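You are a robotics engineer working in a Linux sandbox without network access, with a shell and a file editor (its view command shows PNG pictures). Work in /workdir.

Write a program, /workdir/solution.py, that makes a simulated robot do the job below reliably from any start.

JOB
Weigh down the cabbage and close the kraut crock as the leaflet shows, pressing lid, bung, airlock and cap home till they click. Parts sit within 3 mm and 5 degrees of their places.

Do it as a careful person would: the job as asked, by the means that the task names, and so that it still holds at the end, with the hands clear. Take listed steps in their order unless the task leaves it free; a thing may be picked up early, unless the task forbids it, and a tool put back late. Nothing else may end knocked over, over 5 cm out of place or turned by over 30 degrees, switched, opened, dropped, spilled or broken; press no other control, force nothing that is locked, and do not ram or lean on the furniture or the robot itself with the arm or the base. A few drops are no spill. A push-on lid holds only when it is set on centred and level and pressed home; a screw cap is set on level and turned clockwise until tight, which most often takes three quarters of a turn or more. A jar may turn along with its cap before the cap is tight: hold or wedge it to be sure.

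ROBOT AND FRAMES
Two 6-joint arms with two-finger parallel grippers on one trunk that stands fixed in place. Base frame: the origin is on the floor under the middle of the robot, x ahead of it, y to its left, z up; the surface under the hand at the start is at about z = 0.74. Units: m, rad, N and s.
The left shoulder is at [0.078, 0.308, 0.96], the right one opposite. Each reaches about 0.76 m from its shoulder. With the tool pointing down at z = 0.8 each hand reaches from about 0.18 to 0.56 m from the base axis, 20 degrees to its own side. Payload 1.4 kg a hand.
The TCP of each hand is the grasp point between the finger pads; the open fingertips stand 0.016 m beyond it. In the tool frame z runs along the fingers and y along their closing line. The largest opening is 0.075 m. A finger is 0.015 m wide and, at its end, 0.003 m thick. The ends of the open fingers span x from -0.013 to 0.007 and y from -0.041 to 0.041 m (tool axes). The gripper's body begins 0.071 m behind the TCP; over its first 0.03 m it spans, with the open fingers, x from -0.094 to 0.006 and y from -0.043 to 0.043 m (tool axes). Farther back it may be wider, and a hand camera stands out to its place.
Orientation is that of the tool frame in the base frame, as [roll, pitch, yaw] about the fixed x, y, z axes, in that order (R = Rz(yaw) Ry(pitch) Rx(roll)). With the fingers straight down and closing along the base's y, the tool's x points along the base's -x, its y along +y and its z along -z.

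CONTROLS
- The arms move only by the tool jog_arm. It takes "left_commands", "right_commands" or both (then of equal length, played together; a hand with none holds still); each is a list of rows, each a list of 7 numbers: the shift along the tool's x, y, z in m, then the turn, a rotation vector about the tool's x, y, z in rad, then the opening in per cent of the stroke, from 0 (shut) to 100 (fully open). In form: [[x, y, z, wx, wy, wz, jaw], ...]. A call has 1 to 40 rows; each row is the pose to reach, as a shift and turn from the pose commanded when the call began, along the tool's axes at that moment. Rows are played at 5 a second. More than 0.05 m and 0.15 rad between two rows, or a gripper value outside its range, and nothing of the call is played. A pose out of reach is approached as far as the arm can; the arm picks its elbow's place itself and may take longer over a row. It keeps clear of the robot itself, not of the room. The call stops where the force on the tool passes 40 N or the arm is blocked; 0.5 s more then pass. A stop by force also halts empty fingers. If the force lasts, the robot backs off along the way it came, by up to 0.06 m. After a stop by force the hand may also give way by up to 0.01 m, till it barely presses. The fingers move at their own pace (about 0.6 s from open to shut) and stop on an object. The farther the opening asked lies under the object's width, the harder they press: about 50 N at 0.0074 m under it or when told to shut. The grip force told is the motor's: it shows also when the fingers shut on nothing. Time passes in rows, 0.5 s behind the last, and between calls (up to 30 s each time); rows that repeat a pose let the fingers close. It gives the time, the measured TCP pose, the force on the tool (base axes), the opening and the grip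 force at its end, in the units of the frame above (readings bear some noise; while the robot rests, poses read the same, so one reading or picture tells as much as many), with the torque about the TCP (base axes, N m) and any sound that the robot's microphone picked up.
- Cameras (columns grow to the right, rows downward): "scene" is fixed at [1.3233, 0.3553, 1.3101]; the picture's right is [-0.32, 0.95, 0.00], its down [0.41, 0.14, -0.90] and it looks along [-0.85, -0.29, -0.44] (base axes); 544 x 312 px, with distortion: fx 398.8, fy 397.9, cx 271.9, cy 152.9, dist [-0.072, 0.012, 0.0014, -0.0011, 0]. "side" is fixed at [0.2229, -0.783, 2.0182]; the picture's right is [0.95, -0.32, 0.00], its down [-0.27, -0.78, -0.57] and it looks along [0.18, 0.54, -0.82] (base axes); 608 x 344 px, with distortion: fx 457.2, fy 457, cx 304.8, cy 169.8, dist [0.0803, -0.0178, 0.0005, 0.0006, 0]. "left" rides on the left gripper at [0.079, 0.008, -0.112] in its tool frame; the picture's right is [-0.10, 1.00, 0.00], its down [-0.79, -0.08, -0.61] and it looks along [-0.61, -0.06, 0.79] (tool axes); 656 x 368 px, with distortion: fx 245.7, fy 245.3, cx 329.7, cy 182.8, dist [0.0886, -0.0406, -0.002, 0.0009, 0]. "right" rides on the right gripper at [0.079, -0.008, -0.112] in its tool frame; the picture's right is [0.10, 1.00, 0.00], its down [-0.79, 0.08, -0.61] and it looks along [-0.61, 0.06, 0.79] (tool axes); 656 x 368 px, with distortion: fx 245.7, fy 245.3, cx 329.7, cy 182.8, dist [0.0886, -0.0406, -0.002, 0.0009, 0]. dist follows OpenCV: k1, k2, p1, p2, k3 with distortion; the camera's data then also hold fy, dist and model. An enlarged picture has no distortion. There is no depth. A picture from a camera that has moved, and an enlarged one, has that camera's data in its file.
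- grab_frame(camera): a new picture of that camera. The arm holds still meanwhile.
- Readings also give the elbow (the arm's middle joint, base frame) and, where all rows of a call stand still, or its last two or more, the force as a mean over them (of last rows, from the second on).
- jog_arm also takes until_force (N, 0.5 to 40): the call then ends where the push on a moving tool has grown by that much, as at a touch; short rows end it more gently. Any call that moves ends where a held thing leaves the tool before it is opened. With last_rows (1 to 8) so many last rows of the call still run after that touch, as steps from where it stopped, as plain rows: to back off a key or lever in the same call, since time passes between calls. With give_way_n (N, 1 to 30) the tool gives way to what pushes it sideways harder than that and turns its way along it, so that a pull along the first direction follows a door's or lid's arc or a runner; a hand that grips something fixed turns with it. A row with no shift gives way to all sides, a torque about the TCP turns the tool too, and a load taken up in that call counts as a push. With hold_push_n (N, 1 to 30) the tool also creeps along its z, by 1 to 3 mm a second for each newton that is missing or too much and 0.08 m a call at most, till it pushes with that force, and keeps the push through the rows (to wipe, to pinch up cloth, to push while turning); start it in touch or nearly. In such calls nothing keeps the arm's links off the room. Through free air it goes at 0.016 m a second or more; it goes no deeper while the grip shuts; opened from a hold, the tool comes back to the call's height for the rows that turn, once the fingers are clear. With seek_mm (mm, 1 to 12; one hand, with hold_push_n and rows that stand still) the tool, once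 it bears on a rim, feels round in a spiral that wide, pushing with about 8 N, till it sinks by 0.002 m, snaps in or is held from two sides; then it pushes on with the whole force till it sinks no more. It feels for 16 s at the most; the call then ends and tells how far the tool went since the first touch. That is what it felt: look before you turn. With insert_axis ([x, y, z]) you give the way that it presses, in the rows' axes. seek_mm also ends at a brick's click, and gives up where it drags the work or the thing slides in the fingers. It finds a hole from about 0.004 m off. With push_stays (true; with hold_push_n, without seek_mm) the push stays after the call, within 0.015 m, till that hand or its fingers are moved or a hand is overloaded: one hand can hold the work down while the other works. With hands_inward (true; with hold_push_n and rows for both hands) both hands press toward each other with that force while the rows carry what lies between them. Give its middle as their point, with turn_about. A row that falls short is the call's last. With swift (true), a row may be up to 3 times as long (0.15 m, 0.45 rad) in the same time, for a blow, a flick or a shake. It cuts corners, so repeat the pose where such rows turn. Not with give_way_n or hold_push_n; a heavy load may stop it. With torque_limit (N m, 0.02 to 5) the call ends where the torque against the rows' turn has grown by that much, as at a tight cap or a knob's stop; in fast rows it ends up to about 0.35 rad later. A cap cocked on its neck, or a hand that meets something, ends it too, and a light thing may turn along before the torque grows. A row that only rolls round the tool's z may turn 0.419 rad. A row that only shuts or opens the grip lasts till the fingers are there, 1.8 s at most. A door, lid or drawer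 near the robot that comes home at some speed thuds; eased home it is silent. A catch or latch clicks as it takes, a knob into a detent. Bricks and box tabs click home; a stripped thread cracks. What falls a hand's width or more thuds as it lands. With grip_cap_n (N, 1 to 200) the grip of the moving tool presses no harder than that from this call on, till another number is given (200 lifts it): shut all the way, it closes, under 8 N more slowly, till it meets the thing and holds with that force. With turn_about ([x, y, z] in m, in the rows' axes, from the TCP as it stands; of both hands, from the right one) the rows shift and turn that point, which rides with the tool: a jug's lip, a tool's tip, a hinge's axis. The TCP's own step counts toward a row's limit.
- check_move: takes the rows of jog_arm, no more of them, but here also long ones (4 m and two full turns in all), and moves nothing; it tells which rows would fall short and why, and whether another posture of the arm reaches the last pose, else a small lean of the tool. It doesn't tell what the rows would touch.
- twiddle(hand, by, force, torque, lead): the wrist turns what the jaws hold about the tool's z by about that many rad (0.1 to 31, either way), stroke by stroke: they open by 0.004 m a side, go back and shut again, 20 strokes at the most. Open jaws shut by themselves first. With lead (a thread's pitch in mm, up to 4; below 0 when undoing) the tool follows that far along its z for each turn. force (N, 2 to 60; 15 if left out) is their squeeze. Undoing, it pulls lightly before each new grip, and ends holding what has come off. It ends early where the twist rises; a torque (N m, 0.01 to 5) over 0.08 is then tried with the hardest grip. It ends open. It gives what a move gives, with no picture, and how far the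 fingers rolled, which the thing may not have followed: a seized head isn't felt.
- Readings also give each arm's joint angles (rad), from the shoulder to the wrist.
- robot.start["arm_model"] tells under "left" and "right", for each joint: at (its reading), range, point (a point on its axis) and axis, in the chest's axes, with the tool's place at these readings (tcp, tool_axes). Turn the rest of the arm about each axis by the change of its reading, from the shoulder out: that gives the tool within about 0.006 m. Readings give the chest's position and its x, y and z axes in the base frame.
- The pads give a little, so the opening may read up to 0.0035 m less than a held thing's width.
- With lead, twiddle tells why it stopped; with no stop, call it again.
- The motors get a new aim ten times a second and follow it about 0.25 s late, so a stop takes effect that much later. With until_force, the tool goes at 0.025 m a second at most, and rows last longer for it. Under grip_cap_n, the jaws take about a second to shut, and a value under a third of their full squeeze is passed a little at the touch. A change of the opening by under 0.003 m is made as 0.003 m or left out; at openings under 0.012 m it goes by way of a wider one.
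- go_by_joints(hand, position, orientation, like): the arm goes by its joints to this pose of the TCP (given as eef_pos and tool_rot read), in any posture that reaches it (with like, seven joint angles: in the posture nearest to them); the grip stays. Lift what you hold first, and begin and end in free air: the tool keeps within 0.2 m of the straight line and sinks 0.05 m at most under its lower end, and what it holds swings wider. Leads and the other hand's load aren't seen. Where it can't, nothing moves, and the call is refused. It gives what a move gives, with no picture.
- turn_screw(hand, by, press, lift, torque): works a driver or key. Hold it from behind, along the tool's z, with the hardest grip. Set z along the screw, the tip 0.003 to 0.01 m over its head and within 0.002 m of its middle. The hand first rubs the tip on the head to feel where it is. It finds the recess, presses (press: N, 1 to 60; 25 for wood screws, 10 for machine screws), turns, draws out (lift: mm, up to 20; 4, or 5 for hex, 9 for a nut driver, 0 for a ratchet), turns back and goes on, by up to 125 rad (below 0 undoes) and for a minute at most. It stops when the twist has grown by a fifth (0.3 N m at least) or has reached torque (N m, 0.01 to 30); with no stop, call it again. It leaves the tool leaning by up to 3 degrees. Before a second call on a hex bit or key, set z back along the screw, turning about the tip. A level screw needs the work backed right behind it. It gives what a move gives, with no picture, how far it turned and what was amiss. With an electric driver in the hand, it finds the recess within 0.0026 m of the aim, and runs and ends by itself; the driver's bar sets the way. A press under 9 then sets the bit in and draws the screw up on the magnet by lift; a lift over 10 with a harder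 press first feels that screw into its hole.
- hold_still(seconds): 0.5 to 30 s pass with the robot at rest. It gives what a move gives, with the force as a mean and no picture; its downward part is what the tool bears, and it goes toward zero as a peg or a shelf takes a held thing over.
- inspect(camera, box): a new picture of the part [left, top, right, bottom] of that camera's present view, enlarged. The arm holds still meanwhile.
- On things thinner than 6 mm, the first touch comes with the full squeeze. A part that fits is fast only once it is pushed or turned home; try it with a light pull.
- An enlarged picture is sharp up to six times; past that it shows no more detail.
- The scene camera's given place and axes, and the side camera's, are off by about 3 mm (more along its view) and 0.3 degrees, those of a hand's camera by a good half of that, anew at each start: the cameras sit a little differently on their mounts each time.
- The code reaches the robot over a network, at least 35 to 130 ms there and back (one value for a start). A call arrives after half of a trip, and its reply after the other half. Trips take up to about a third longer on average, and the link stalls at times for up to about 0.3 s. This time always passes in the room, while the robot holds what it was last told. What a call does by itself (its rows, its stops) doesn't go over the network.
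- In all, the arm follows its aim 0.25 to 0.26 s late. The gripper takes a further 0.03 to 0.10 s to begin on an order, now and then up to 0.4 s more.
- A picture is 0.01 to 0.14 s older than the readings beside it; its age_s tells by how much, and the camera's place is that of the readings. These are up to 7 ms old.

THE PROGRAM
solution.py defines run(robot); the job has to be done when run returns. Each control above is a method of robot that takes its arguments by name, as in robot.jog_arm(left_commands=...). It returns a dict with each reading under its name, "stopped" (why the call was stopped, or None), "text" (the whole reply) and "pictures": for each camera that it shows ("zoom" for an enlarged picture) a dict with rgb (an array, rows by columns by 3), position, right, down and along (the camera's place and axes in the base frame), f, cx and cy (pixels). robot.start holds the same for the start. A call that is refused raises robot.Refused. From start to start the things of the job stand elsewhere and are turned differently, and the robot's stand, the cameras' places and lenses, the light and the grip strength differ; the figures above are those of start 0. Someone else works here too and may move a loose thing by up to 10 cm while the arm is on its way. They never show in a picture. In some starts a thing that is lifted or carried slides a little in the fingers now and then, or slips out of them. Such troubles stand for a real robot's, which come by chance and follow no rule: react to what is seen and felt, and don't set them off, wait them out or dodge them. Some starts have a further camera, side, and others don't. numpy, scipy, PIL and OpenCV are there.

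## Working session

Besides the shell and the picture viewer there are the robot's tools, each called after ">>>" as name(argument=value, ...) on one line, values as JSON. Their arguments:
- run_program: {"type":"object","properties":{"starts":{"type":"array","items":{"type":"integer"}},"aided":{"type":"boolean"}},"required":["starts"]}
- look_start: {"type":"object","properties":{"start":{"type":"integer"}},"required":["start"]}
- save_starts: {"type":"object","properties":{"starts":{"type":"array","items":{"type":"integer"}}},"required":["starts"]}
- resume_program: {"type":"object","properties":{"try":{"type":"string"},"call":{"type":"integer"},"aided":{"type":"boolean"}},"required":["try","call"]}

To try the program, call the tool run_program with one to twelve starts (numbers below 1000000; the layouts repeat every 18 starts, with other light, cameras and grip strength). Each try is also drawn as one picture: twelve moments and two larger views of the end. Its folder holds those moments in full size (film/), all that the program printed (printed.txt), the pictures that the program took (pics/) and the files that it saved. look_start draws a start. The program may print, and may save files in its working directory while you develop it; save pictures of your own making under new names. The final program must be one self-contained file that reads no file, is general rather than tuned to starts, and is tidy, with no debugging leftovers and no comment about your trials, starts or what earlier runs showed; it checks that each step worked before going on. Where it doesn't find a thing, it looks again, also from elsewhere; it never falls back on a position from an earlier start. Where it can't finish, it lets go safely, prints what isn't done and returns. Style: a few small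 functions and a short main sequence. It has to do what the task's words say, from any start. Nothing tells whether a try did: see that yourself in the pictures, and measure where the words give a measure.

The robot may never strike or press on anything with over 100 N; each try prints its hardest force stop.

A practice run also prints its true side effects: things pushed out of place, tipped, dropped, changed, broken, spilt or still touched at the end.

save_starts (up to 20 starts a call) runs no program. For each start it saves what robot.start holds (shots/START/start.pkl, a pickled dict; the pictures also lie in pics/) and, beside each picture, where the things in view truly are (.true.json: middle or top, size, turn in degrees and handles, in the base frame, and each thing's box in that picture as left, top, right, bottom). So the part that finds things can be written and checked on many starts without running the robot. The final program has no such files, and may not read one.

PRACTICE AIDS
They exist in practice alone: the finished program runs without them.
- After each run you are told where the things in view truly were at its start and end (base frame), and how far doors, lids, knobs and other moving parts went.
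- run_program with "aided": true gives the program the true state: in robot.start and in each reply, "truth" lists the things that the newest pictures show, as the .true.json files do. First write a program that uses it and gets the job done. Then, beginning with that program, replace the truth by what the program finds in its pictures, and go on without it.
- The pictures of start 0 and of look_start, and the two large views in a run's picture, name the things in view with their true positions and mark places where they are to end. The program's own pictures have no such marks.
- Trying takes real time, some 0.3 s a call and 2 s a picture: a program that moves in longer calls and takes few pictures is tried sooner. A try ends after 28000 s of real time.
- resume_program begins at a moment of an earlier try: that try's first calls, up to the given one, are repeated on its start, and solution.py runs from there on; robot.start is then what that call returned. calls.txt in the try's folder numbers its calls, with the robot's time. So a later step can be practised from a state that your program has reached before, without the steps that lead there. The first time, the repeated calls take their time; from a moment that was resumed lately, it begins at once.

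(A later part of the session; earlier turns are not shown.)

```bash
cd /workdir && cat dev/find.py dev/kin.py
```

```text
from parts import *


# ---------------------------------------------------------------- finding

def off_colour(part, T, view):
    """How far the colour that the view has at this pose lies from the part's."""
    solid = part.shape.at(T)
    a, b, c = solid.triangles.transpose(1, 0, 2)
    area = np.sum(np.cross(b - a, c - a) * (view.T[:3, 3] - a), 1).clip(0).cumsum()
    points = (a + b + c)[np.searchsorted(area, np.linspace(0.01, 0.99, 60) * area[-1])] / 3
    points = points[view.shows(points, solid)]
    return norm(np.median(sample(view.tint, view.project(points)), 0) - part.tint) if len(points) else 1.0


def rating(part, T, quality, view):
    """How well a fit looks like the part, in outline and colour."""
    return quality - max(off_colour(part, T, view) - 0.25, 0)


def search(part, view, middle, reach):
    """Look for the part standing within reach (m) of the middle. Give rated poses, the best first."""
    tile, count = (0.12, 36) if part.radius > 50 else (0.06, 25)
    offsets = np.pad(grid(tile / 2, count), [(0, 0), (0, 1)])
    centres = middle + np.pad(grid(reach, round(2 * reach / tile) + 1), [(0, 0), (0, 1)])
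    guesses = []
    for centre in centres:
        if view.shows(around(pose(centre), part.radius, 0, 30)).mean() > 0.3:
            for yaw in np.arange(0, 360, 15 if part.name == 'stone' else 360) * DEG:
                points, normals, weights = contour(part.shape.at(spin(2, yaw, centre)), view, 80)
                if len(points) >= 15:
                    score = agreement(view, view.project(points + offsets[:, None]), normals, weights)
                    guesses.append((score.max(), spin(2, yaw, centre + offsets[score.argmax()])))
    fits = []
    while guesses and len(fits) < 8:
        _, guess = max(guesses, key=lambda entry: entry[0])
        guesses = [entry for entry in guesses if apart(entry[1], guess) > 0.01]
        T, quality = refine(part.shape, guess, [view], guess, spread(10, 3, 1, 10))
        fits.append((T, rating(part, T, quality, view)))
    return sorted(fits, key=lambda fit: -fit[1])
from geo import *


# ---------------------------------------------------------------- the arm's geometry

UPPER_ARM, FOREARM, ELBOW_BEND, WRIST = 0.264, 0.25225, 0.2402, 0.074
TOOL = np.array([0.044, 0.0, 0.1663])
LOW, HIGH = np.array([[-2.5, -1.53, 0.035, -1.535, -1.535, -2.05], [2.5, 2.05, 3.05, 1.535, 1.535, 2.05]])
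COMPLIANCE = np.array([0.004, 0.004, 0.0057, 0.095, 0.095, 0.095])      # rad for each N m
BODY = (prism((box(-94, 8, -45, 45), -95), (box(-94, 8, -45, 45), -55))
        + prism((box(-95, -10, -35, 35), -250), (box(-95, -10, -35, 35), -95))
        + prism((box(0, 112, -22, 22), -125), (box(0, 92, -22, 22), -100)))


def forward(base, q):
    """The tool's pose for the joint angles: swing, shoulder, elbow, wrist pitch, wrist yaw, roll."""
    elbow = spin(2, q[0], base) @ spin(1, q[1], (0.02, 0, 0)) @ spin(1, q[2] - ELBOW_BEND, (0, 0, UPPER_ARM))
    wrist = elbow @ spin(1, q[3] + ELBOW_BEND, (0, 0, FOREARM)) @ spin(0, q[4], (0, 0, WRIST))
    return wrist @ spin(2, q[5]) @ pose(TOOL)


def inverse(base, T):
    """The joint angles for a pose of the tool, and their smallest margin (rad, below 0 out of reach)."""
    wrist = carry(T, -TOOL) - base
    swing = bearing(wrist)
    R = (spin(2, -swing) @ T)[:3, :3]
    pitch = np.arctan2(R[0, 2], R[2, 2]) % (2 * np.pi)
    out, up = norm(wrist[:2]) - 0.02 - WRIST * np.sin(pitch), wrist[2] - WRIST * np.cos(pitch)
    cosine = (out ** 2 + up ** 2 - UPPER_ARM ** 2 - FOREARM ** 2) / (2 * UPPER_ARM * FOREARM)
    bend = np.arccos(np.clip(cosine, -1, 1))
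    shoulder = np.arctan2(out, up) - np.arctan2(FOREARM * np.sin(bend), UPPER_ARM + FOREARM * np.cos(bend))
    q = np.array([swing, shoulder, bend + ELBOW_BEND, pitch - shoulder - bend - ELBOW_BEND,
                  -np.arcsin(R[1, 2]), np.arctan2(R[1, 0], R[1, 1])])
    return q, min(*(q - LOW), *(HIGH - q), 1 - cosine if cosine > 1 else bend / 3)


def loaded(base, T, force):
    """The pose to command so that the soft joints press straight down with the force (N) at T."""
    q = inverse(base, T)[0]
    levers = np.array([forward(base, q + 1e-4 * axis)[2, 3] - T[2, 3] for axis in np.eye(6)]) / 1e-4
    return forward(base, q - force * levers * COMPLIANCE)


def aimed(heading, tilt, position=(0, 0, 0)):
    """The tool with its closing line level, pointing down and by the tilt toward the heading."""
    return spin(2, heading, position) @ spin(1, np.pi - tilt)


@lru_cache(maxsize=8)
def hand_points(gap):
    start, end = (fingers(gap) + BODY).edges[:, :2].transpose(1, 0, 2)
    return np.linspace(start, end, 10).reshape(-1, 3)
```

```bash
cd /workdir && cat dev/arm.py dev/calib.py dev/plan.py
```

```text
from kin import *
from find import *


# ---------------------------------------------------------------- an arm with its camera

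class Trouble(Exception):
    """A step didn't work."""


def enlarge(robot, camera, T, points):
    """Take a picture of that part of a camera's view which holds the points. T is the camera's pose."""
    whole = robot.start['pictures'][camera]
    size = np.array(whole['rgb'].shape[1::-1])
    local = carry(inv(T), points)
    pixels = np.clip(whole['f'] * local[:, :2] / local[:, 2:].clip(0.01) + (whole['cx'], whole['cy']), 0, size)
    half = np.clip(max((np.ptp(pixels, axis=0) + 16) / size), 1 / 6, 1) * size / 2
    middle = np.clip((pixels.min(0) + pixels.max(0)) / 2, half, size - half)
    frame = [int(x) for x in (*(middle - half), *(middle + half))]
    return robot.inspect(camera=camera, box=frame)['pictures']['zoom']


class Arm:
    """Moves and looks in true poses. The readings differ from them by errors that the arm learns."""

    def __init__(self, robot, side, kit):
        self.robot, self.side, self.kit = robot, side, kit
        self.base = np.add(robot.start['chest position'], [*robot.start['arm_model'][side]['point'][0][:2], 0])
        self.errors = np.zeros(9)                  # of the six joints and of the base's place
        self.jaw, self.load, self.grip, self.clicked = 100, None, None, False
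        self.note(robot.start)
        self.told_mount = self.mount = inv(self.reading) @ View(robot.start['pictures'][side]).T

    def note(self, reply):
        turn = Rotation.from_euler('xyz', reply[self.side + '_tool_rot']).as_matrix()
        self.reading, self.gap = pose(reply[self.side + '_eef_pos'], turn), reply[self.side + '_finger_gap']
        self.clicked |= any(sound in reply.get('heard', '') for sound in ('snap', 'click'))
        return reply

    def corrected(self, reading, errors):
        return forward(self.base + errors[6:], inverse(self.base, reading)[0] + errors[:6])

    @property
    def pose(self):
        return self.corrected(self.reading, self.errors)

    @property
    def held(self):
        return self.pose @ inv(self.grip)

    def holds(self):
        return bool(self.load) and self.gap > 0.6 * self.load.width * MM

    def joints(self, T):
        return inverse(self.base + self.errors[6:], T)[0] - self.errors[:6]

    def margin(self, T):
        q, margin = inverse(self.base + self.errors[6:], T)
        return min(margin, inverse(self.base, forward(self.base, q - self.errors[:6]))[1])

    def within_reach(self, T):
        """The pose, drawn toward the shoulder as far as it takes to reach it."""
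        drawn = [pose(toward(bearing(self.base - T[:3, 3]), by)) @ T for by in np.arange(0, 0.2, 0.005)]
        return next((T for T in drawn if self.margin(T) > 0.06), T)

    def clearance(self, T):
        points = hand_points(self.gap)
        if self.load:
            points = np.vstack([points, carry(inv(self.grip), self.load.shape.edges[::3, 0])])
        return clearance(carry(T, points), self.others(self.load))

    def others(self, part):
        return [other for other in self.kit if other.pose is not None and other is not part]

    def jog(self, shifts, **options):
        rows = [[*S[:3, 3].tolist(), *turn_of(S).tolist(), self.jaw] for S in shifts]
        return self.note(self.robot.jog_arm(**{self.side + '_commands': rows}, **options))

    def follow(self, path, step=0.035):
        """Move through the poses, by at most a step a row."""
        way = [self.reading]
        for T in path:
            way += between(way[-1], forward(self.base, self.joints(T)), step, 0.13)
        way = way[1:] + way[-1:]
        for first in range(0, len(way), 38):
            reply = self.jog([inv(self.reading) @ T for T in way[first:first + 38]])
            if reply['stopped']:
                raise Trouble(f"the {self.side} arm {reply['stopped']}")

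    def settle(self, goal, within=1.2):
        """Go to a pose, and correct by the readings till the soft joints leave the tool within so many mm of it."""
        self.follow([goal], step=0.01)
        for _ in range(5):
            miss = (self.pose - goal)[:3, 3]
            if norm(miss * (1, 1, 0.7)) < within * MM:
                break
            self.follow([pose(0.3 * miss) @ goal])
        log(' settle', _, (self.pose - goal)[:3, 3] / MM)

    def press(self, most):
        """Press straight down, harder and harder till it clicks or the force (N) is reached, and ease off."""
        start = aim = self.reading
        for force in (*np.arange(5, most + 1, 3), 0):
            if self.clicked and force:
                continue
            new = loaded(self.base, start, force)
            reply = self.jog([inv(aim) @ T for T in between(aim, new, 0.015, 0.08) + [new] * 2])
            aim = self.reading if reply['stopped'] else new
            log(' press', force, reply[self.side + '_contact_force'], (self.reading - start)[:3, 3] / MM, turn_of(self.reading @ inv(start)) / DEG, self.gap / MM, reply.get('heard', ''), reply['stopped'] or '')
            if reply['stopped']:
                break

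    def travel(self, goal):
        """Go up, across and down to the goal, high enough to pass over everything."""
        start = self.pose
        for height in np.arange(min(start[2, 3], goal[2, 3]), 1.2, 0.02):
            up, down = ([self.within_reach(raised(T, max(height - T[2, 3], 0) * k / 3)) for k in (1, 2, 3)]
                        for T in (start, goal))
            first, last = self.joints(up[-1]), self.joints(down[-1])
            across = [self.corrected(forward(self.base, q), self.errors)
                      for q in np.linspace(first, last, int(abs(last - first).max() / 0.1) + 2)]
            if min(map(self.clearance, across)) > 0.025:
                break
        path = [T for T, U in zip(up + across + down[::-1], [start] + up + across + down[::-1]) if norm(T - U) > MM]
        self.follow(path + [goal])

    def face(self, point, heading, dip, distance):
        """Bring the camera to look at the point past the fingers, as near to the given way as can be. Tell if it went."""
        def cost(option):
            return abs(option[0]) + abs(option[1]) + 0.7 * abs(option[2]) + 250 * option[3]
        options = product(range(-75, 76, 15), (0, -10, -20, 10), (0, -15, 15, -30, 30), (0, 0.04, 0.08, 0.14, 0.22))
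        for turn, steeper, aside, farther in sorted(options, key=cost):
            down = dip + steeper * DEG
            eye = point - (distance + farther) * (toward(heading + turn * DEG, np.cos(down)) - np.sin(down) * UP)
            T = aimed(heading + (turn + aside) * DEG, 69 * DEG - down, eye) @ pose(-self.mount[:3, 3])
            if T[2, 3] > TABLE + 0.11 and self.margin(T) > 0.15 and self.clearance(T) > 0.055:
                self.travel(T)
                return True
        return False

    def look(self, points):
        """Take a picture of the points with the hand's camera."""
        view = View(enlarge(self.robot, self.side, self.pose @ self.mount, points))
        self.reading = view.T @ inv(self.told_mount)
        view.T, view.blockers = self.pose @ self.mount, [fingers(self.gap).at(self.pose)]
        return view

    def park(self):
        """Draw the hand back to its own side."""
        outward = self.bearing_to(self.kit[0].pose[:3, 3]) + np.sign(self.base[1]) * 70 * DEG
        rest = aimed(outward, 10 * DEG, self.base + toward(outward, 0.28) + 0.07 * UP)
        if apart(self.pose, rest) > 0.02:
            self.travel(rest)

    def set_jaw(self, gap, **options):
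        """Open or shut the fingers to a gap (m). Give the reply."""
        self.jaw = float(np.clip(gap / 0.075 * 100, 0, 100))
        return self.jog([pose()] * 2, **options)

    def bearing_to(self, point):
        return bearing(point - self.base)
from arm import *


# ---------------------------------------------------------------- getting to know the room

def find_crock(robot, crock):
    """Find the crock with a fixed camera. Give its pose and the view."""
    for camera in ('scene', 'side'):
        if camera in robot.start['pictures']:
            T = View(robot.start['pictures'][camera]).T
            table = np.pad(grid(0.54, 5), [(0, 0), (0, 1)]) + (0.45, 0, TABLE)
            view = View(enlarge(robot, camera, T, np.vstack([table, table + UP])))
            for T, rated in search(crock, view, table.mean(0), 0.54):
                if rated > 0.5:
                    view = View(enlarge(robot, camera, view.T, around(T, 110, -20, 180)))
                    T, _ = measure(crock.shape, upright(T), view, spread(30, 8, 0.5), 0.02)
                    view.T = raised(view.T, TABLE - T[2, 3])
                    return pose([*T[:2, 3], TABLE]), view
    raise Trouble('the crock was not found')


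def find_fingers(arm):
    """Learn where the camera sits, from where it sees the open fingers."""
    view = arm.look(carry(arm.pose, fingers(arm.gap).edges[:, 0].clip((-0.03, -1, -0.02), 1)))
    view.T, view.blockers = arm.mount, []
    T, quality = measure(fingers(arm.gap), pose(), view, spread(3, 3, 0.1), 0.006)
    log('fingers', arm.side, T[:3, 3] / MM, quality)
    if quality > 0.25:
        arm.mount = inv(T) @ arm.mount


def learn_errors(arm, sightings, crock):
    """Fit the arm's errors to pairs of a reading and the crock's pose as seen from the tool."""
    def misfit(errors):
        seen = [inv(crock.pose) @ arm.corrected(reading, errors) @ T for reading, T in sightings]
        gaps = [np.r_[(carry(T, 0.14 * UP) - 0.14 * UP) / MM, T[:2, 2] / (0.3 * DEG)] for T in seen]
        return np.r_[np.ravel(gaps), errors / np.repeat([0.02, 0.1, 0.03], 3)]
    fit = least_squares(misfit, arm.errors, loss='soft_l1', x_scale=0.01)
    arm.errors = fit.x
    return abs(fit.fun[:-9]).max()


def calibrate(arm, crock):
    """Look at the crock from several sides and learn the arm's errors. Give the views."""
    middle, outward = carry(crock.pose, 0.11 * UP), np.sign(arm.base[1])
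    sightings, views = [], []
    for turn, dip, distance in ((0, 45, 0.35), (0, 25, 0.3), (-30, 30, 0.3), (-60, 30, 0.3), (-35, 60, 0.3),
                                (10, 60, 0.3), (35, 35, 0.3)):
        if not arm.face(middle, arm.bearing_to(middle) + outward * turn * DEG, dip * DEG, distance):
            continue
        doubt = 60 if not sightings else 30 if len(sightings) < 3 else 15
        view = arm.look(around(crock.pose, 76 + doubt, -doubt, 160 + doubt))
        rolls = [view.T @ spin(2, roll * DEG) @ inv(view.T) for roll in ((0,) if sightings else (0, -5, 5))]
        fits = [measure(crock.shape, roll @ crock.pose, view, spread(doubt, doubt, doubt / 10), doubt * MM) for roll in rolls]
        T, quality = max(fits, key=lambda fit: fit[1])
        if quality < 0.65: log('crock', arm.side, (T - crock.pose)[:3, 3] / MM, T[:2, 2] / DEG, quality)  #dev
        show(view, crock.shape.at(T))
        if quality > 0.45:
            sightings.append((arm.reading, inv(arm.pose) @ T))
            misfit = learn_errors(arm, sightings, crock)
            view.T = arm.pose @ arm.mount
            views.append(view)
    log('errors', arm.errors[:6] / DEG, arm.errors[6:] / MM, len(sightings), misfit)
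    if len(sightings) < 3 or misfit > 5:
        raise Trouble(f'the {arm.side} arm did not see the crock well')
    return views


def label_yaw(crock, views):
    """Find the pale label on the crock's wall. Give the yaw of a line that runs along it."""
    angles = np.arange(360) * DEG
    outward = np.array([toward(angle) for angle in angles])
    wall = crock.pose[:3, 3] + 0.076 * outward
    paleness, weight = np.zeros(360), np.full(360, 1e-6)
    for view in views:
        rows = wall + np.array([56, 58, 77, 79, 40, 45, 90, 95])[:, None, None] * MM * UP
        green = np.log(sample(view.smooth, view.project(rows))[..., 1])
        facing = np.sum(outward * unit(view.T[:3, 3] - rows[2]), 1)
        seen = view.shows(rows[[0, -1]]).all(0) * np.clip(facing - 0.2, 0, 1) ** 2
        paleness += seen * np.clip((green[:4].mean(0) - green[4:].mean(0)) / 0.4, 0, 1)
        weight += seen
    evidence = (paleness - 0.5 * weight) / (weight + 0.02)
    score = sum(np.roll(evidence, shift) for shift in range(-35, 36))
    log('label', np.argmax(score) + 90, score.max())
    return angles[np.argmax(score)] + np.pi / 2


def handle_of(part, T):
    return pose(carry(T, (0, part.handle * MM, 0)))


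def assign(sightings):
    """Give each part its best sighting that doesn't stand where another part does."""
    placed = []
    for _, T, part in sorted(sightings, key=lambda sighting: -sighting[0]):
        if part not in placed and all(
                min(apart(T, other.pose), apart(handle_of(part, T), handle_of(other, other.pose)))
                > 0.8 * max(part.radius, other.radius) * MM for other in placed):
            part.pose = upright(T)
            placed.append(part)


def survey(arms, missing):
    """Look over the table on both sides of the crock, and again from elsewhere, till the parts are found."""
    kit, crock = arms[0].kit, arms[0].kit[0].pose[:3, 3]
    sightings = [(1, part.pose, part) for part in kit if part.pose is not None and part not in missing and not part.fitted]
    for part in missing:
        part.pose = None
    for turn, dip, ahead in ((0, 50, -0.03), (30, 40, 0), (-25, 55, -0.1), (0, 45, 0.08)):
        for side in (1, -1):
            point = crock + carry(spin(2, bearing(crock)), (ahead, side * 0.28, TRAY - TABLE))
            arm = min(arms, key=lambda arm: norm(arm.base - point))
            arm.face(point, arm.bearing_to(point) + side * turn * DEG, dip * DEG, 0.35)
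            view = arm.look(around(pose(point), 230, 0, 80))
            fits = {part.name: part for part in missing}
            fits = {name: search(part, view, point, 0.24) for name, part in fits.items()}
            sightings += [(rated, T, part) for part in missing for T, rated in fits[part.name] if rated > 0.45]
        assign(sightings)
        show(view, *[part.solid for part in kit if part.pose is not None])
        if all(part.pose is not None for part in missing):
            log('survey', *[part.pose[:3, 3] / MM for part in missing])
            return
    raise Trouble('not found: ' + ', '.join(part.name for part in missing if part.pose is None))
from arm import *


# ---------------------------------------------------------------- planning

@dataclass
class Hold:
    """A way for an arm to hold a part that stands at a place."""
    arm: Arm
    place: np.ndarray
    grip: np.ndarray      # the tool's pose in the part's frame
    width: float
    cost: float


def grip_on(part, tilt, turn):
    """The tool's pose in the part's frame, with the part's handle between the pads."""
    height = part.tips * MM + 0.016 * np.cos(tilt) + 0.007 * np.sin(tilt)
    return aimed(turn, tilt, (0, part.handle * MM, height) - toward(turn, 0.002 + 0.004 * np.sin(tilt)))


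def holds(arm, part, places, rise):
    """The best hold at one of the places for each kind of grip. The hand has to be able to rise from it."""
    best = {}
    for place, tilt, turn in product(places, range(0, 71, 5), range(0, 360, 90) if part.handle else range(-90, 91, 10)):
        if not part.handle:
            place = spin(2, arm.bearing_to(place[:3, 3]) + turn * DEG, place[:3, 3])
        kind = tilt, turn if part.handle else 0
        grip, width = grip_on(part, *np.multiply(kind, DEG)), 0.04 if kind[1] % 180 else part.width * MM
        tool = place @ grip
        margin = min(arm.margin(tool), arm.margin(raised(tool, rise)))
        if margin > 0.08:
            others = arm.others(part) + [replace(part, pose=place)]
            room = clearance(carry(tool, hand_points(width + 0.006)), others, min(place[2, 3], TRAY))
            cost = tilt / 60 + abs(arm.joints(tool)[4]) + 0.2 / (margin - 0.05) + 0.004 / max(room, 0.5 * MM) + (width > part.width * MM)
            if room > 0 and cost < getattr(best.get(kind), 'cost', np.inf):
                best[kind] = Hold(arm, place, grip, width, cost)
    return best


def cheapest(takes, puts):
    """The best pair of holds with the same grip, and its cost."""
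    return min(((takes[k].cost + puts[k].cost, takes[k], puts[k]) for k in takes if k in puts),
               key=lambda move: move[0], default=(np.inf, None, None))


def plan(arms, part, goals):
    """Give the holds for taking the part and for putting it at a goal, or else on the table for a new grip."""
    takes = [holds(arm, part, [part.pose], 0.05) for arm in arms]
    puts = [holds(arm, part, goals, (part.mouth - part.seat - part.fall + 6) * MM) for arm in arms]
    moves = list(map(cheapest, takes, puts))
    if min(move[0] for move in moves) > 8 and part.name != 'cup':
        crock = arms[0].kit[0].pose[:3, 3]
        for yaw in np.arange(0, 360, 20 if part.handle else 360) * DEG:
            spot = spin(2, yaw, crock - toward(bearing(crock), 0.2)) @ pose((0, -part.handle * MM, 0))
            rests = [holds(arm, part, [spot], 0.05) for arm in arms]
            onward = min(move[0] for move in map(cheapest, rests, puts))
            moves += [(cost + onward, take, put) for cost, take, put in map(cheapest, takes, rests)]
    cost, take, put = min(moves, key=lambda move: move[0])
    if cost == np.inf:
        raise Trouble(f'no arm can bring the {part.name} to its place')
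    log('plan', part.name, take.arm.side, lean(take.grip @ spin(0, np.pi)) / DEG, take.width, cost, put.place[:3, 3] / MM)
    return take, put
```

```bash
cd /workdir && cat dev/job.py dev/devlog.py; cat tmp/brief.py
```

```text
from calib import *
from plan import *


# ---------------------------------------------------------------- taking

def squeezed(arm, part):
    """The part's shape, narrowed if the fingers squash it."""
    scale = min((arm.gap + 1.5 * MM) / (part.width * MM), 1) if arm.load and part.radius < 30 else 1
    return part.shape.at(np.diag([1, scale, 1, 1]))


def sight(arm, part, guess, doubt, reach):
    """Measure a part's pose with the hand's camera. Give the pose and the view."""
    view = arm.look(around(guess, part.radius + reach / MM, -reach / MM, part.top + reach / MM))
    view.blockers += [other.solid for other in arm.others(part)]
    T, quality = measure(squeezed(arm, part), guess, view, doubt, reach)
    show(view, squeezed(arm, part).at(T), name=part.name, T=T, hand=arm.pose, gap=arm.gap)
    log('sight', part.name, (T - guess)[:3, 3] / MM, turn_of(T @ inv(guess)) / DEG, quality, off_colour(part, T, view))
    if rating(part, T, quality, view) < 0.35:
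        raise Trouble(f'the {part.name} is not where it should be')
    return T, view


def pick_up(part, hold):
    """Look at the part closely, grip it and lift it."""
    arm, views = hold.arm, []
    part.pose = hold.place
    arm.jaw = min(100, (hold.width + 0.024) / 0.075 * 100)
    rise = (part.top - part.tips + 12) * MM
    for back in (0.07, 0):
        above = raised(part.pose @ hold.grip, rise) @ pose((0, 0, -back))
        arm.travel(above) if back else arm.follow([above])
        T, view = sight(arm, part, part.pose, spread(8, 2, 0.5, 5), 0.012)
        views.append(view)
        T, _ = refine(part.shape, T, views, part.pose, spread(8, 2, 0.5, 5))
        part.pose = upright(T) if part.handle else pose(T[:3, 3], part.pose[:3, :3])
    arm.follow([raised(part.pose @ hold.grip, rise)])
    arm.settle(part.pose @ hold.grip)
    reply = arm.set_jaw(0, grip_cap_n=45 if part.radius > 30 else 28)
    log('grip', part.name, arm.gap / MM, reply[arm.side + '_finger_force'], (arm.pose - part.pose @ hold.grip)[:3, 3] / MM)
    if not 0.7 * hold.width < arm.gap < hold.width + 0.003:
        raise Trouble(f'the {part.name} was not gripped')
    arm.load, arm.grip = part, inv(part.pose) @ arm.pose
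    arm.follow([raised(arm.pose, 0.05)], step=0.015)
    arm.grip = inv(sight(arm, part, arm.held, spread(2, 2, 3), 0.006)[0]) @ arm.pose


def lower(arm, place, clear):
    """Lower the held part from a clear height toward the place, in short stages, till something bears it up."""
    for height in np.arange(clear, 0.002, -0.004):
        arm.follow([raised(place, height) @ arm.grip], step=0.01)
        log(' lower', height / MM, (arm.held - raised(place, height))[:3, 3] / MM)
        if (arm.held - place)[2, 3] > height + 0.0045:
            break


def let_go(arm):
    """Open the fingers and draw them off the part."""
    part = arm.load
    part.pose = raised(upright(arm.held), -part.fall * MM * (arm.held[2, 3] > TABLE + 0.1))
    arm.set_jaw(arm.gap + 0.009)
    arm.load = None
    if part.pose[2, 3] < TABLE + 0.14:
        arm.follow([arm.within_reach(raised(arm.pose, 0.06))], step=0.015)
    else:
        arm.follow([raised(arm.pose, 0.004), raised(arm.pose, 0.01) @ pose((0, 0, -0.06))], step=0.015)


def set_aside(arm, place):
    """Stand the held part on a place on the table."""
    arm.travel(raised(place, 0.03) @ arm.grip)
    lower(arm, place, 0.024)
    arm.settle(raised(place, MM) @ arm.grip)
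    let_go(arm)


# ---------------------------------------------------------------- fitting

def move_stack(kit, shift):
    for part in kit:
        if part.fitted:
            part.pose = pose(shift) @ part.pose


def relate(cameras, part, guess):
    """Measure the part against its socket in each camera's picture. Give the part's pose.

    The crock and all that is in it are moved to where the first camera sees the socket."""
    arm, crock, views = cameras[0], cameras[0].kit[0], []
    level = (guess - crock.pose)[2, 3]
    socket, corners = part.socket.at(pose(-level * UP)), part.socket.edges[:, 0] / MM
    corners = corners[(norm(corners[:, :2], axis=1) < part.radius + 25) & (corners[:, 2] > part.mouth - 75)]
    for camera in cameras:
        view = camera.look(np.vstack([around(guess, part.radius + 10, -5, part.top + 5), carry(crock.pose, corners * MM)]))
        if camera is not arm:
            view.blockers += [(fingers(arm.gap) + BODY).at(arm.pose)]
        past, expected = copy(view), raised(crock.pose, level)
        past.blockers = view.blockers + [part.shape.at(guess)]
        found, quality = measure(socket, expected, past, spread(5, 3, 1), 0.01)
        show(view, socket.at(found))
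        log(' socket', camera.side, (found - expected)[:3, 3] / MM, turn_of(found @ inv(expected)) / DEG, quality)
        if quality < 0.3:
            raise Trouble('the crock is not where it was')
        if camera is arm:
            move_stack(arm.kit, (found - expected)[:3, 3])
        else:
            view.T = pose((expected - found)[:3, 3]) @ view.T
        view.blockers += [other.solid for other in arm.kit if other.fitted]
        views.append(view)
    T, _ = measure(squeezed(arm, part), guess, views[0], spread(3, 3, 3), 0.006)
    T, quality = refine(squeezed(arm, part), T, views, guess, spread(3, 3, 3))
    for view in views:
        show(view, squeezed(arm, part).at(T), name=part.name, T=T, hand=arm.pose, gap=arm.gap, crock=crock.pose)
    log(' part', (T - guess)[:3, 3] / MM, turn_of(T @ inv(guess)) / DEG, quality)
    if quality < 0.3:
        raise Trouble(f'the {part.name} is not where it should be')
    return T


def align(cameras, part, goal, within):
    """Bring the held part to within so many mm of the goal, which is given in the crock's frame."""
    arm, crock = cameras[0], cameras[0].kit[0]
    for step in range(10):
        arm.grip = inv(relate(cameras, part, arm.held)) @ arm.pose
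        miss = inv(crock.pose @ goal) @ arm.held
        log(' miss', miss[:3, 3] / MM, turn_of(miss) / DEG)
        shift, turn = miss[:3, 3] / MM * (1, 1, 0.5), turn_of(miss) / DEG * (1, 1, bool(part.handle))
        if max(norm(shift) / within, norm(turn)) < 1 + 0.3 * max(step - 4, 0):
            return
        arm.settle(crock.pose @ goal @ arm.grip, within)
    raise Trouble(f'the {part.name} could not be lined up')


def insert(cameras, part, goal):
    """Line the held part up over its place, lower it, and press it home if it has to click."""
    arm, crock = cameras[0], cameras[0].kit[0]
    depth = (part.mouth - part.seat - part.fall) * MM
    arm.travel(raised(crock.pose @ goal, depth + 0.008) @ arm.grip)
    for eye in cameras[1:]:
        point = carry(crock.pose, part.mouth * MM * UP)
        eye.face(point, arm.bearing_to(point) - np.sign(eye.base[1]) * 85 * DEG, 25 * DEG, 0.28)
    for attempt in range(4):
        align(cameras, part, raised(goal, depth + 0.004), 1.0 if part.clicks else 1.6)
        checkpoint('aligned ' + part.name)
        place, arm.clicked = crock.pose @ goal, False
        lower(arm, place, depth + 0.001)
        left = (arm.held - place)[2, 3]
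        if part.clicks and left < depth - 0.002:
            arm.follow([place @ arm.grip])
            log(' seat', (arm.held - place)[:3, 3] / MM)
            arm.press(29 + 3 * min(attempt, 2))
            if arm.clicked:
                return
        elif not part.clicks and left < 0.01:
            return align(cameras, part, raised(goal, 0.002), 1.0)
        arm.follow([raised(place, depth + 0.011) @ arm.grip], step=0.01)
    raise Trouble(f'the {part.name} did not go home')


def sits_right(cameras, part, place):
    """Tell whether a loose part is seen at its place, which is given in the crock's frame."""
    arm, crock = cameras[0], cameras[0].kit[0]
    if len(cameras) == 1:
        point = carry(crock.pose, 0.13 * UP)
        arm.face(point, arm.bearing_to(point), 65 * DEG, 0.22)
    part.pose = relate(cameras, part, part.pose)
    miss = inv(crock.pose @ place) @ part.pose
    log('placed', part.name, miss[:3, 3] / MM, turn_of(miss) / DEG)
    shift, turn = miss[:3, 3] / MM * (1, 1, 0.5), turn_of(miss) / DEG * (1, 1, bool(part.handle))
    return norm(shift) < (3 if part.fall else 2.2) and norm(turn) < 3.5


def places_for(kit, part):
    """The poses at which the part may be let go. The stones' straight edges run along the crock's label."""
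    place = raised(kit[0].pose, (part.seat + part.fall) * MM)
    places = [place, place @ spin(2, np.pi)] if part.handle else [place]
    taken = [other.pose for other in kit if other.fitted and other.handle and part.handle]
    return [T for T in places if all(T[:3, 0] @ other[:3, 0] < 0 for other in taken)]


def fit(cameras, part, goal):
    """Put the held part in, let go of it, and see that it is right."""
    crock, place = cameras[0].kit[0], raised(goal, -part.fall * MM)
    insert(cameras, part, goal)
    let_go(cameras[0])
    if part.clicks or sits_right(cameras, part, place):
        part.pose, part.fitted = crock.pose @ place, True
        checkpoint('fitted ' + part.name)


def recover(arms):
    """Draw back, and find the crock and the loose parts anew."""
    kit = arms[0].kit
    for arm in arms:
        if not arm.holds():
            arm.load = None
            arm.set_jaw(arm.gap + 0.012)
        arm.follow([arm.within_reach(raised(arm.pose, 0.04))], step=0.015)
        if not arm.load:
            arm.park()
    checkpoint('recovering')
    found = find_crock(arms[0].robot, kit[0])[0]
    if apart(found, kit[0].pose) > 0.008:
        move_stack(kit, (found - kit[0].pose)[:3, 3])
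    if not any(arm.load for arm in arms):
        survey(arms, [part for part in kit if not part.fitted])


def install(arms, part):
    """Bring a part to its place, by way of the table if it needs a new grip. After a mishap, try again."""
    kit = arms[0].kit
    for _ in range(8):
        try:
            if not any(arm.load for arm in arms):
                take, put = plan(arms, part, places_for(kit, part))
                arm, other = sorted(arms, key=lambda arm: arm is not take.arm)
                goal = inv(kit[0].pose) @ put.place
                other.park()
                pick_up(part, take)
                checkpoint('holding ' + part.name)
            if put.place[2, 3] < TRAY:
                set_aside(arm, put.place)
            else:
                fit([arm, other] if part.seat > 150 else [arm], part, goal)
        except Trouble as trouble:
            print(f'Looking again, as {trouble}.')
            log('TROUBLE', trouble)
            recover(arms)
        if part.fitted:
            return
    raise Trouble(f'the {part.name} would not go to its place')


# ---------------------------------------------------------------- the job

def get_bearings(arms):
    """Find the crock, learn the arms' errors on it, and find its label and the parts."""
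    kit, crock = arms[0].kit, arms[0].kit[0]
    crock.pose, view = find_crock(arms[0].robot, crock)
    views = [view]
    for arm in arms:
        find_fingers(arm)
    for arm, other in (arms, arms[::-1]):
        other.park()
        views += calibrate(arm, crock)
    arms[1].park()
    crock.pose = crock.pose @ spin(2, label_yaw(crock, views))
    survey(arms, kit[1:])
    checkpoint('surveyed')


def withdraw(arm):
    """Put back what the hand still holds, and take it clear."""
    try:
        if arm.holds():
            set_aside(arm, arm.load.pose)
        if arm.kit[0].pose is not None:
            arm.park()
    except (Trouble, arm.robot.Refused) as trouble:
        print(f'The {arm.side} hand is not clear: {trouble}.')


def run(robot):
    kit = make_kit()
    arms = [Arm(robot, side, kit) for side in ('left', 'right')]
    watch(arms)
    try:
        get_bearings(arms)
        for part in kit[1:]:
            install(arms, part)
        print('The crock is weighed down and closed.')
    except (Trouble, robot.Refused) as trouble:
        print(f'Stopped, as {trouble}. Not fitted:', ', '.join(part.name for part in kit if not part.fitted))
    for arm in arms:
        withdraw(arm)
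import sys, builtins, time, pickle
sys.path.insert(0,'/workdir/tmp')
import numpy as np, cv2
np.set_printoptions(precision=1,suppress=True,linewidth=220)
N=[0]; CALL=[0]; SHOW=[True]
def log(*a):
    with open('log.txt','a') as f: print(f'[{CALL[0]}]',*[f'{x:.3f}' if isinstance(x,(float,np.floating)) and abs(x)<1 else f'{x:.1f}' if isinstance(x,(float,np.floating)) else x for x in a],file=f)
def show(view,*shapes,**info):
    if not SHOW[0]: return
    geo=sys.modules.get('geo') or builtins.GEO
    N[0]+=1
    im=view.rgb.copy()
    for sh in shapes:
        P,D,W=geo.contour(sh,view,260)
        for (u,v),w in zip(view.project(P),W): cv2.circle(im,(int(u*8),int(v*8)),9,(255,0,255) if w>=1 else (0,255,255),-1,cv2.LINE_AA,3)
    with open('views.pkl','ab') as fh: pickle.dump(dict(call=CALL[0],n=N[0],T=view.T,f=view.f,centre=view.centre,jpg=cv2.imencode('.jpg',view.rgb,[cv2.IMWRITE_JPEG_QUALITY,97])[1],info=info),fh)
    cv2.imwrite(f'v{getattr(view,"call",CALL[0]):03d}_{N[0]:03d}.jpg',im[...,::-1],[cv2.IMWRITE_JPEG_QUALITY,88])
builtins.log, builtins.show = log, show
class Counted:
    def __init__(self,robot,first=0): self.r=robot; self.start=robot.start; self.Refused=robot.Refused; CALL[0]=first
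    def __getattr__(self,k):
        f=getattr(self.r,k)
        def g(**kw):
            CALL[0]+=1
            o=f(**kw)
            if isinstance(o,dict) and 'truth' in o and o['truth']: builtins.TRUTH=o['truth']
            if k not in('inspect','grab_frame','check_move'):
                with open('replies.txt','a') as fh: print(f'[{CALL[0]}]',k,{a:(b if 'commands' not in a else len(b)) for a,b in kw.items()},'\n',o['text'],file=fh)
                with open('moves.pkl','ab') as fh: pickle.dump((CALL[0],k,kw,{a:b for a,b in o.items() if a not in('pictures','truth')}),fh)
            return o
        return g

ARMS=[]
def watch(arms): ARMS[:]=arms
builtins.watch=watch
def checkpoint(name):
    arms=ARMS
    state=dict(call=CALL[0],kit=[(p.pose,p.fitted) for p in arms[0].kit],arms=[{k:(v if k!='load' else (arms[0].kit.index(v) if v else None)) for k,v in a.__dict__.items() if k not in('robot','kit')} for a in arms])
    pickle.dump(state,open(f'cp_{CALL[0]}.pkl','wb')); log('checkpoint',name)
def restore(robot,kit,Arm,path,first):
    state=pickle.load(open(path,'rb')); CALL[0]=state['call']; arms=[]
    for p,(T,f) in zip(kit,state['kit']): p.pose,p.fitted=T,f
    for d in state['arms']:
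        a=Arm.__new__(Arm); a.__dict__.update(d); a.robot,a.kit=robot,kit; a.load=None if d['load'] is None else kit[d['load']]; arms.append(a)
    robot.start=first; watch(arms)
    for a in arms: a.clicked=False
    return arms
builtins.checkpoint=checkpoint
import sys,re,glob
for d in sys.argv[1:]:
    print('==',d)
    for l in open(d+'/log.txt'):
        if not re.search(r'\]\s+(lower|settle|checkpoint)',l): print(l.rstrip()[:190])
    print(open(d+'/printed.txt').read()[-1500:])
```

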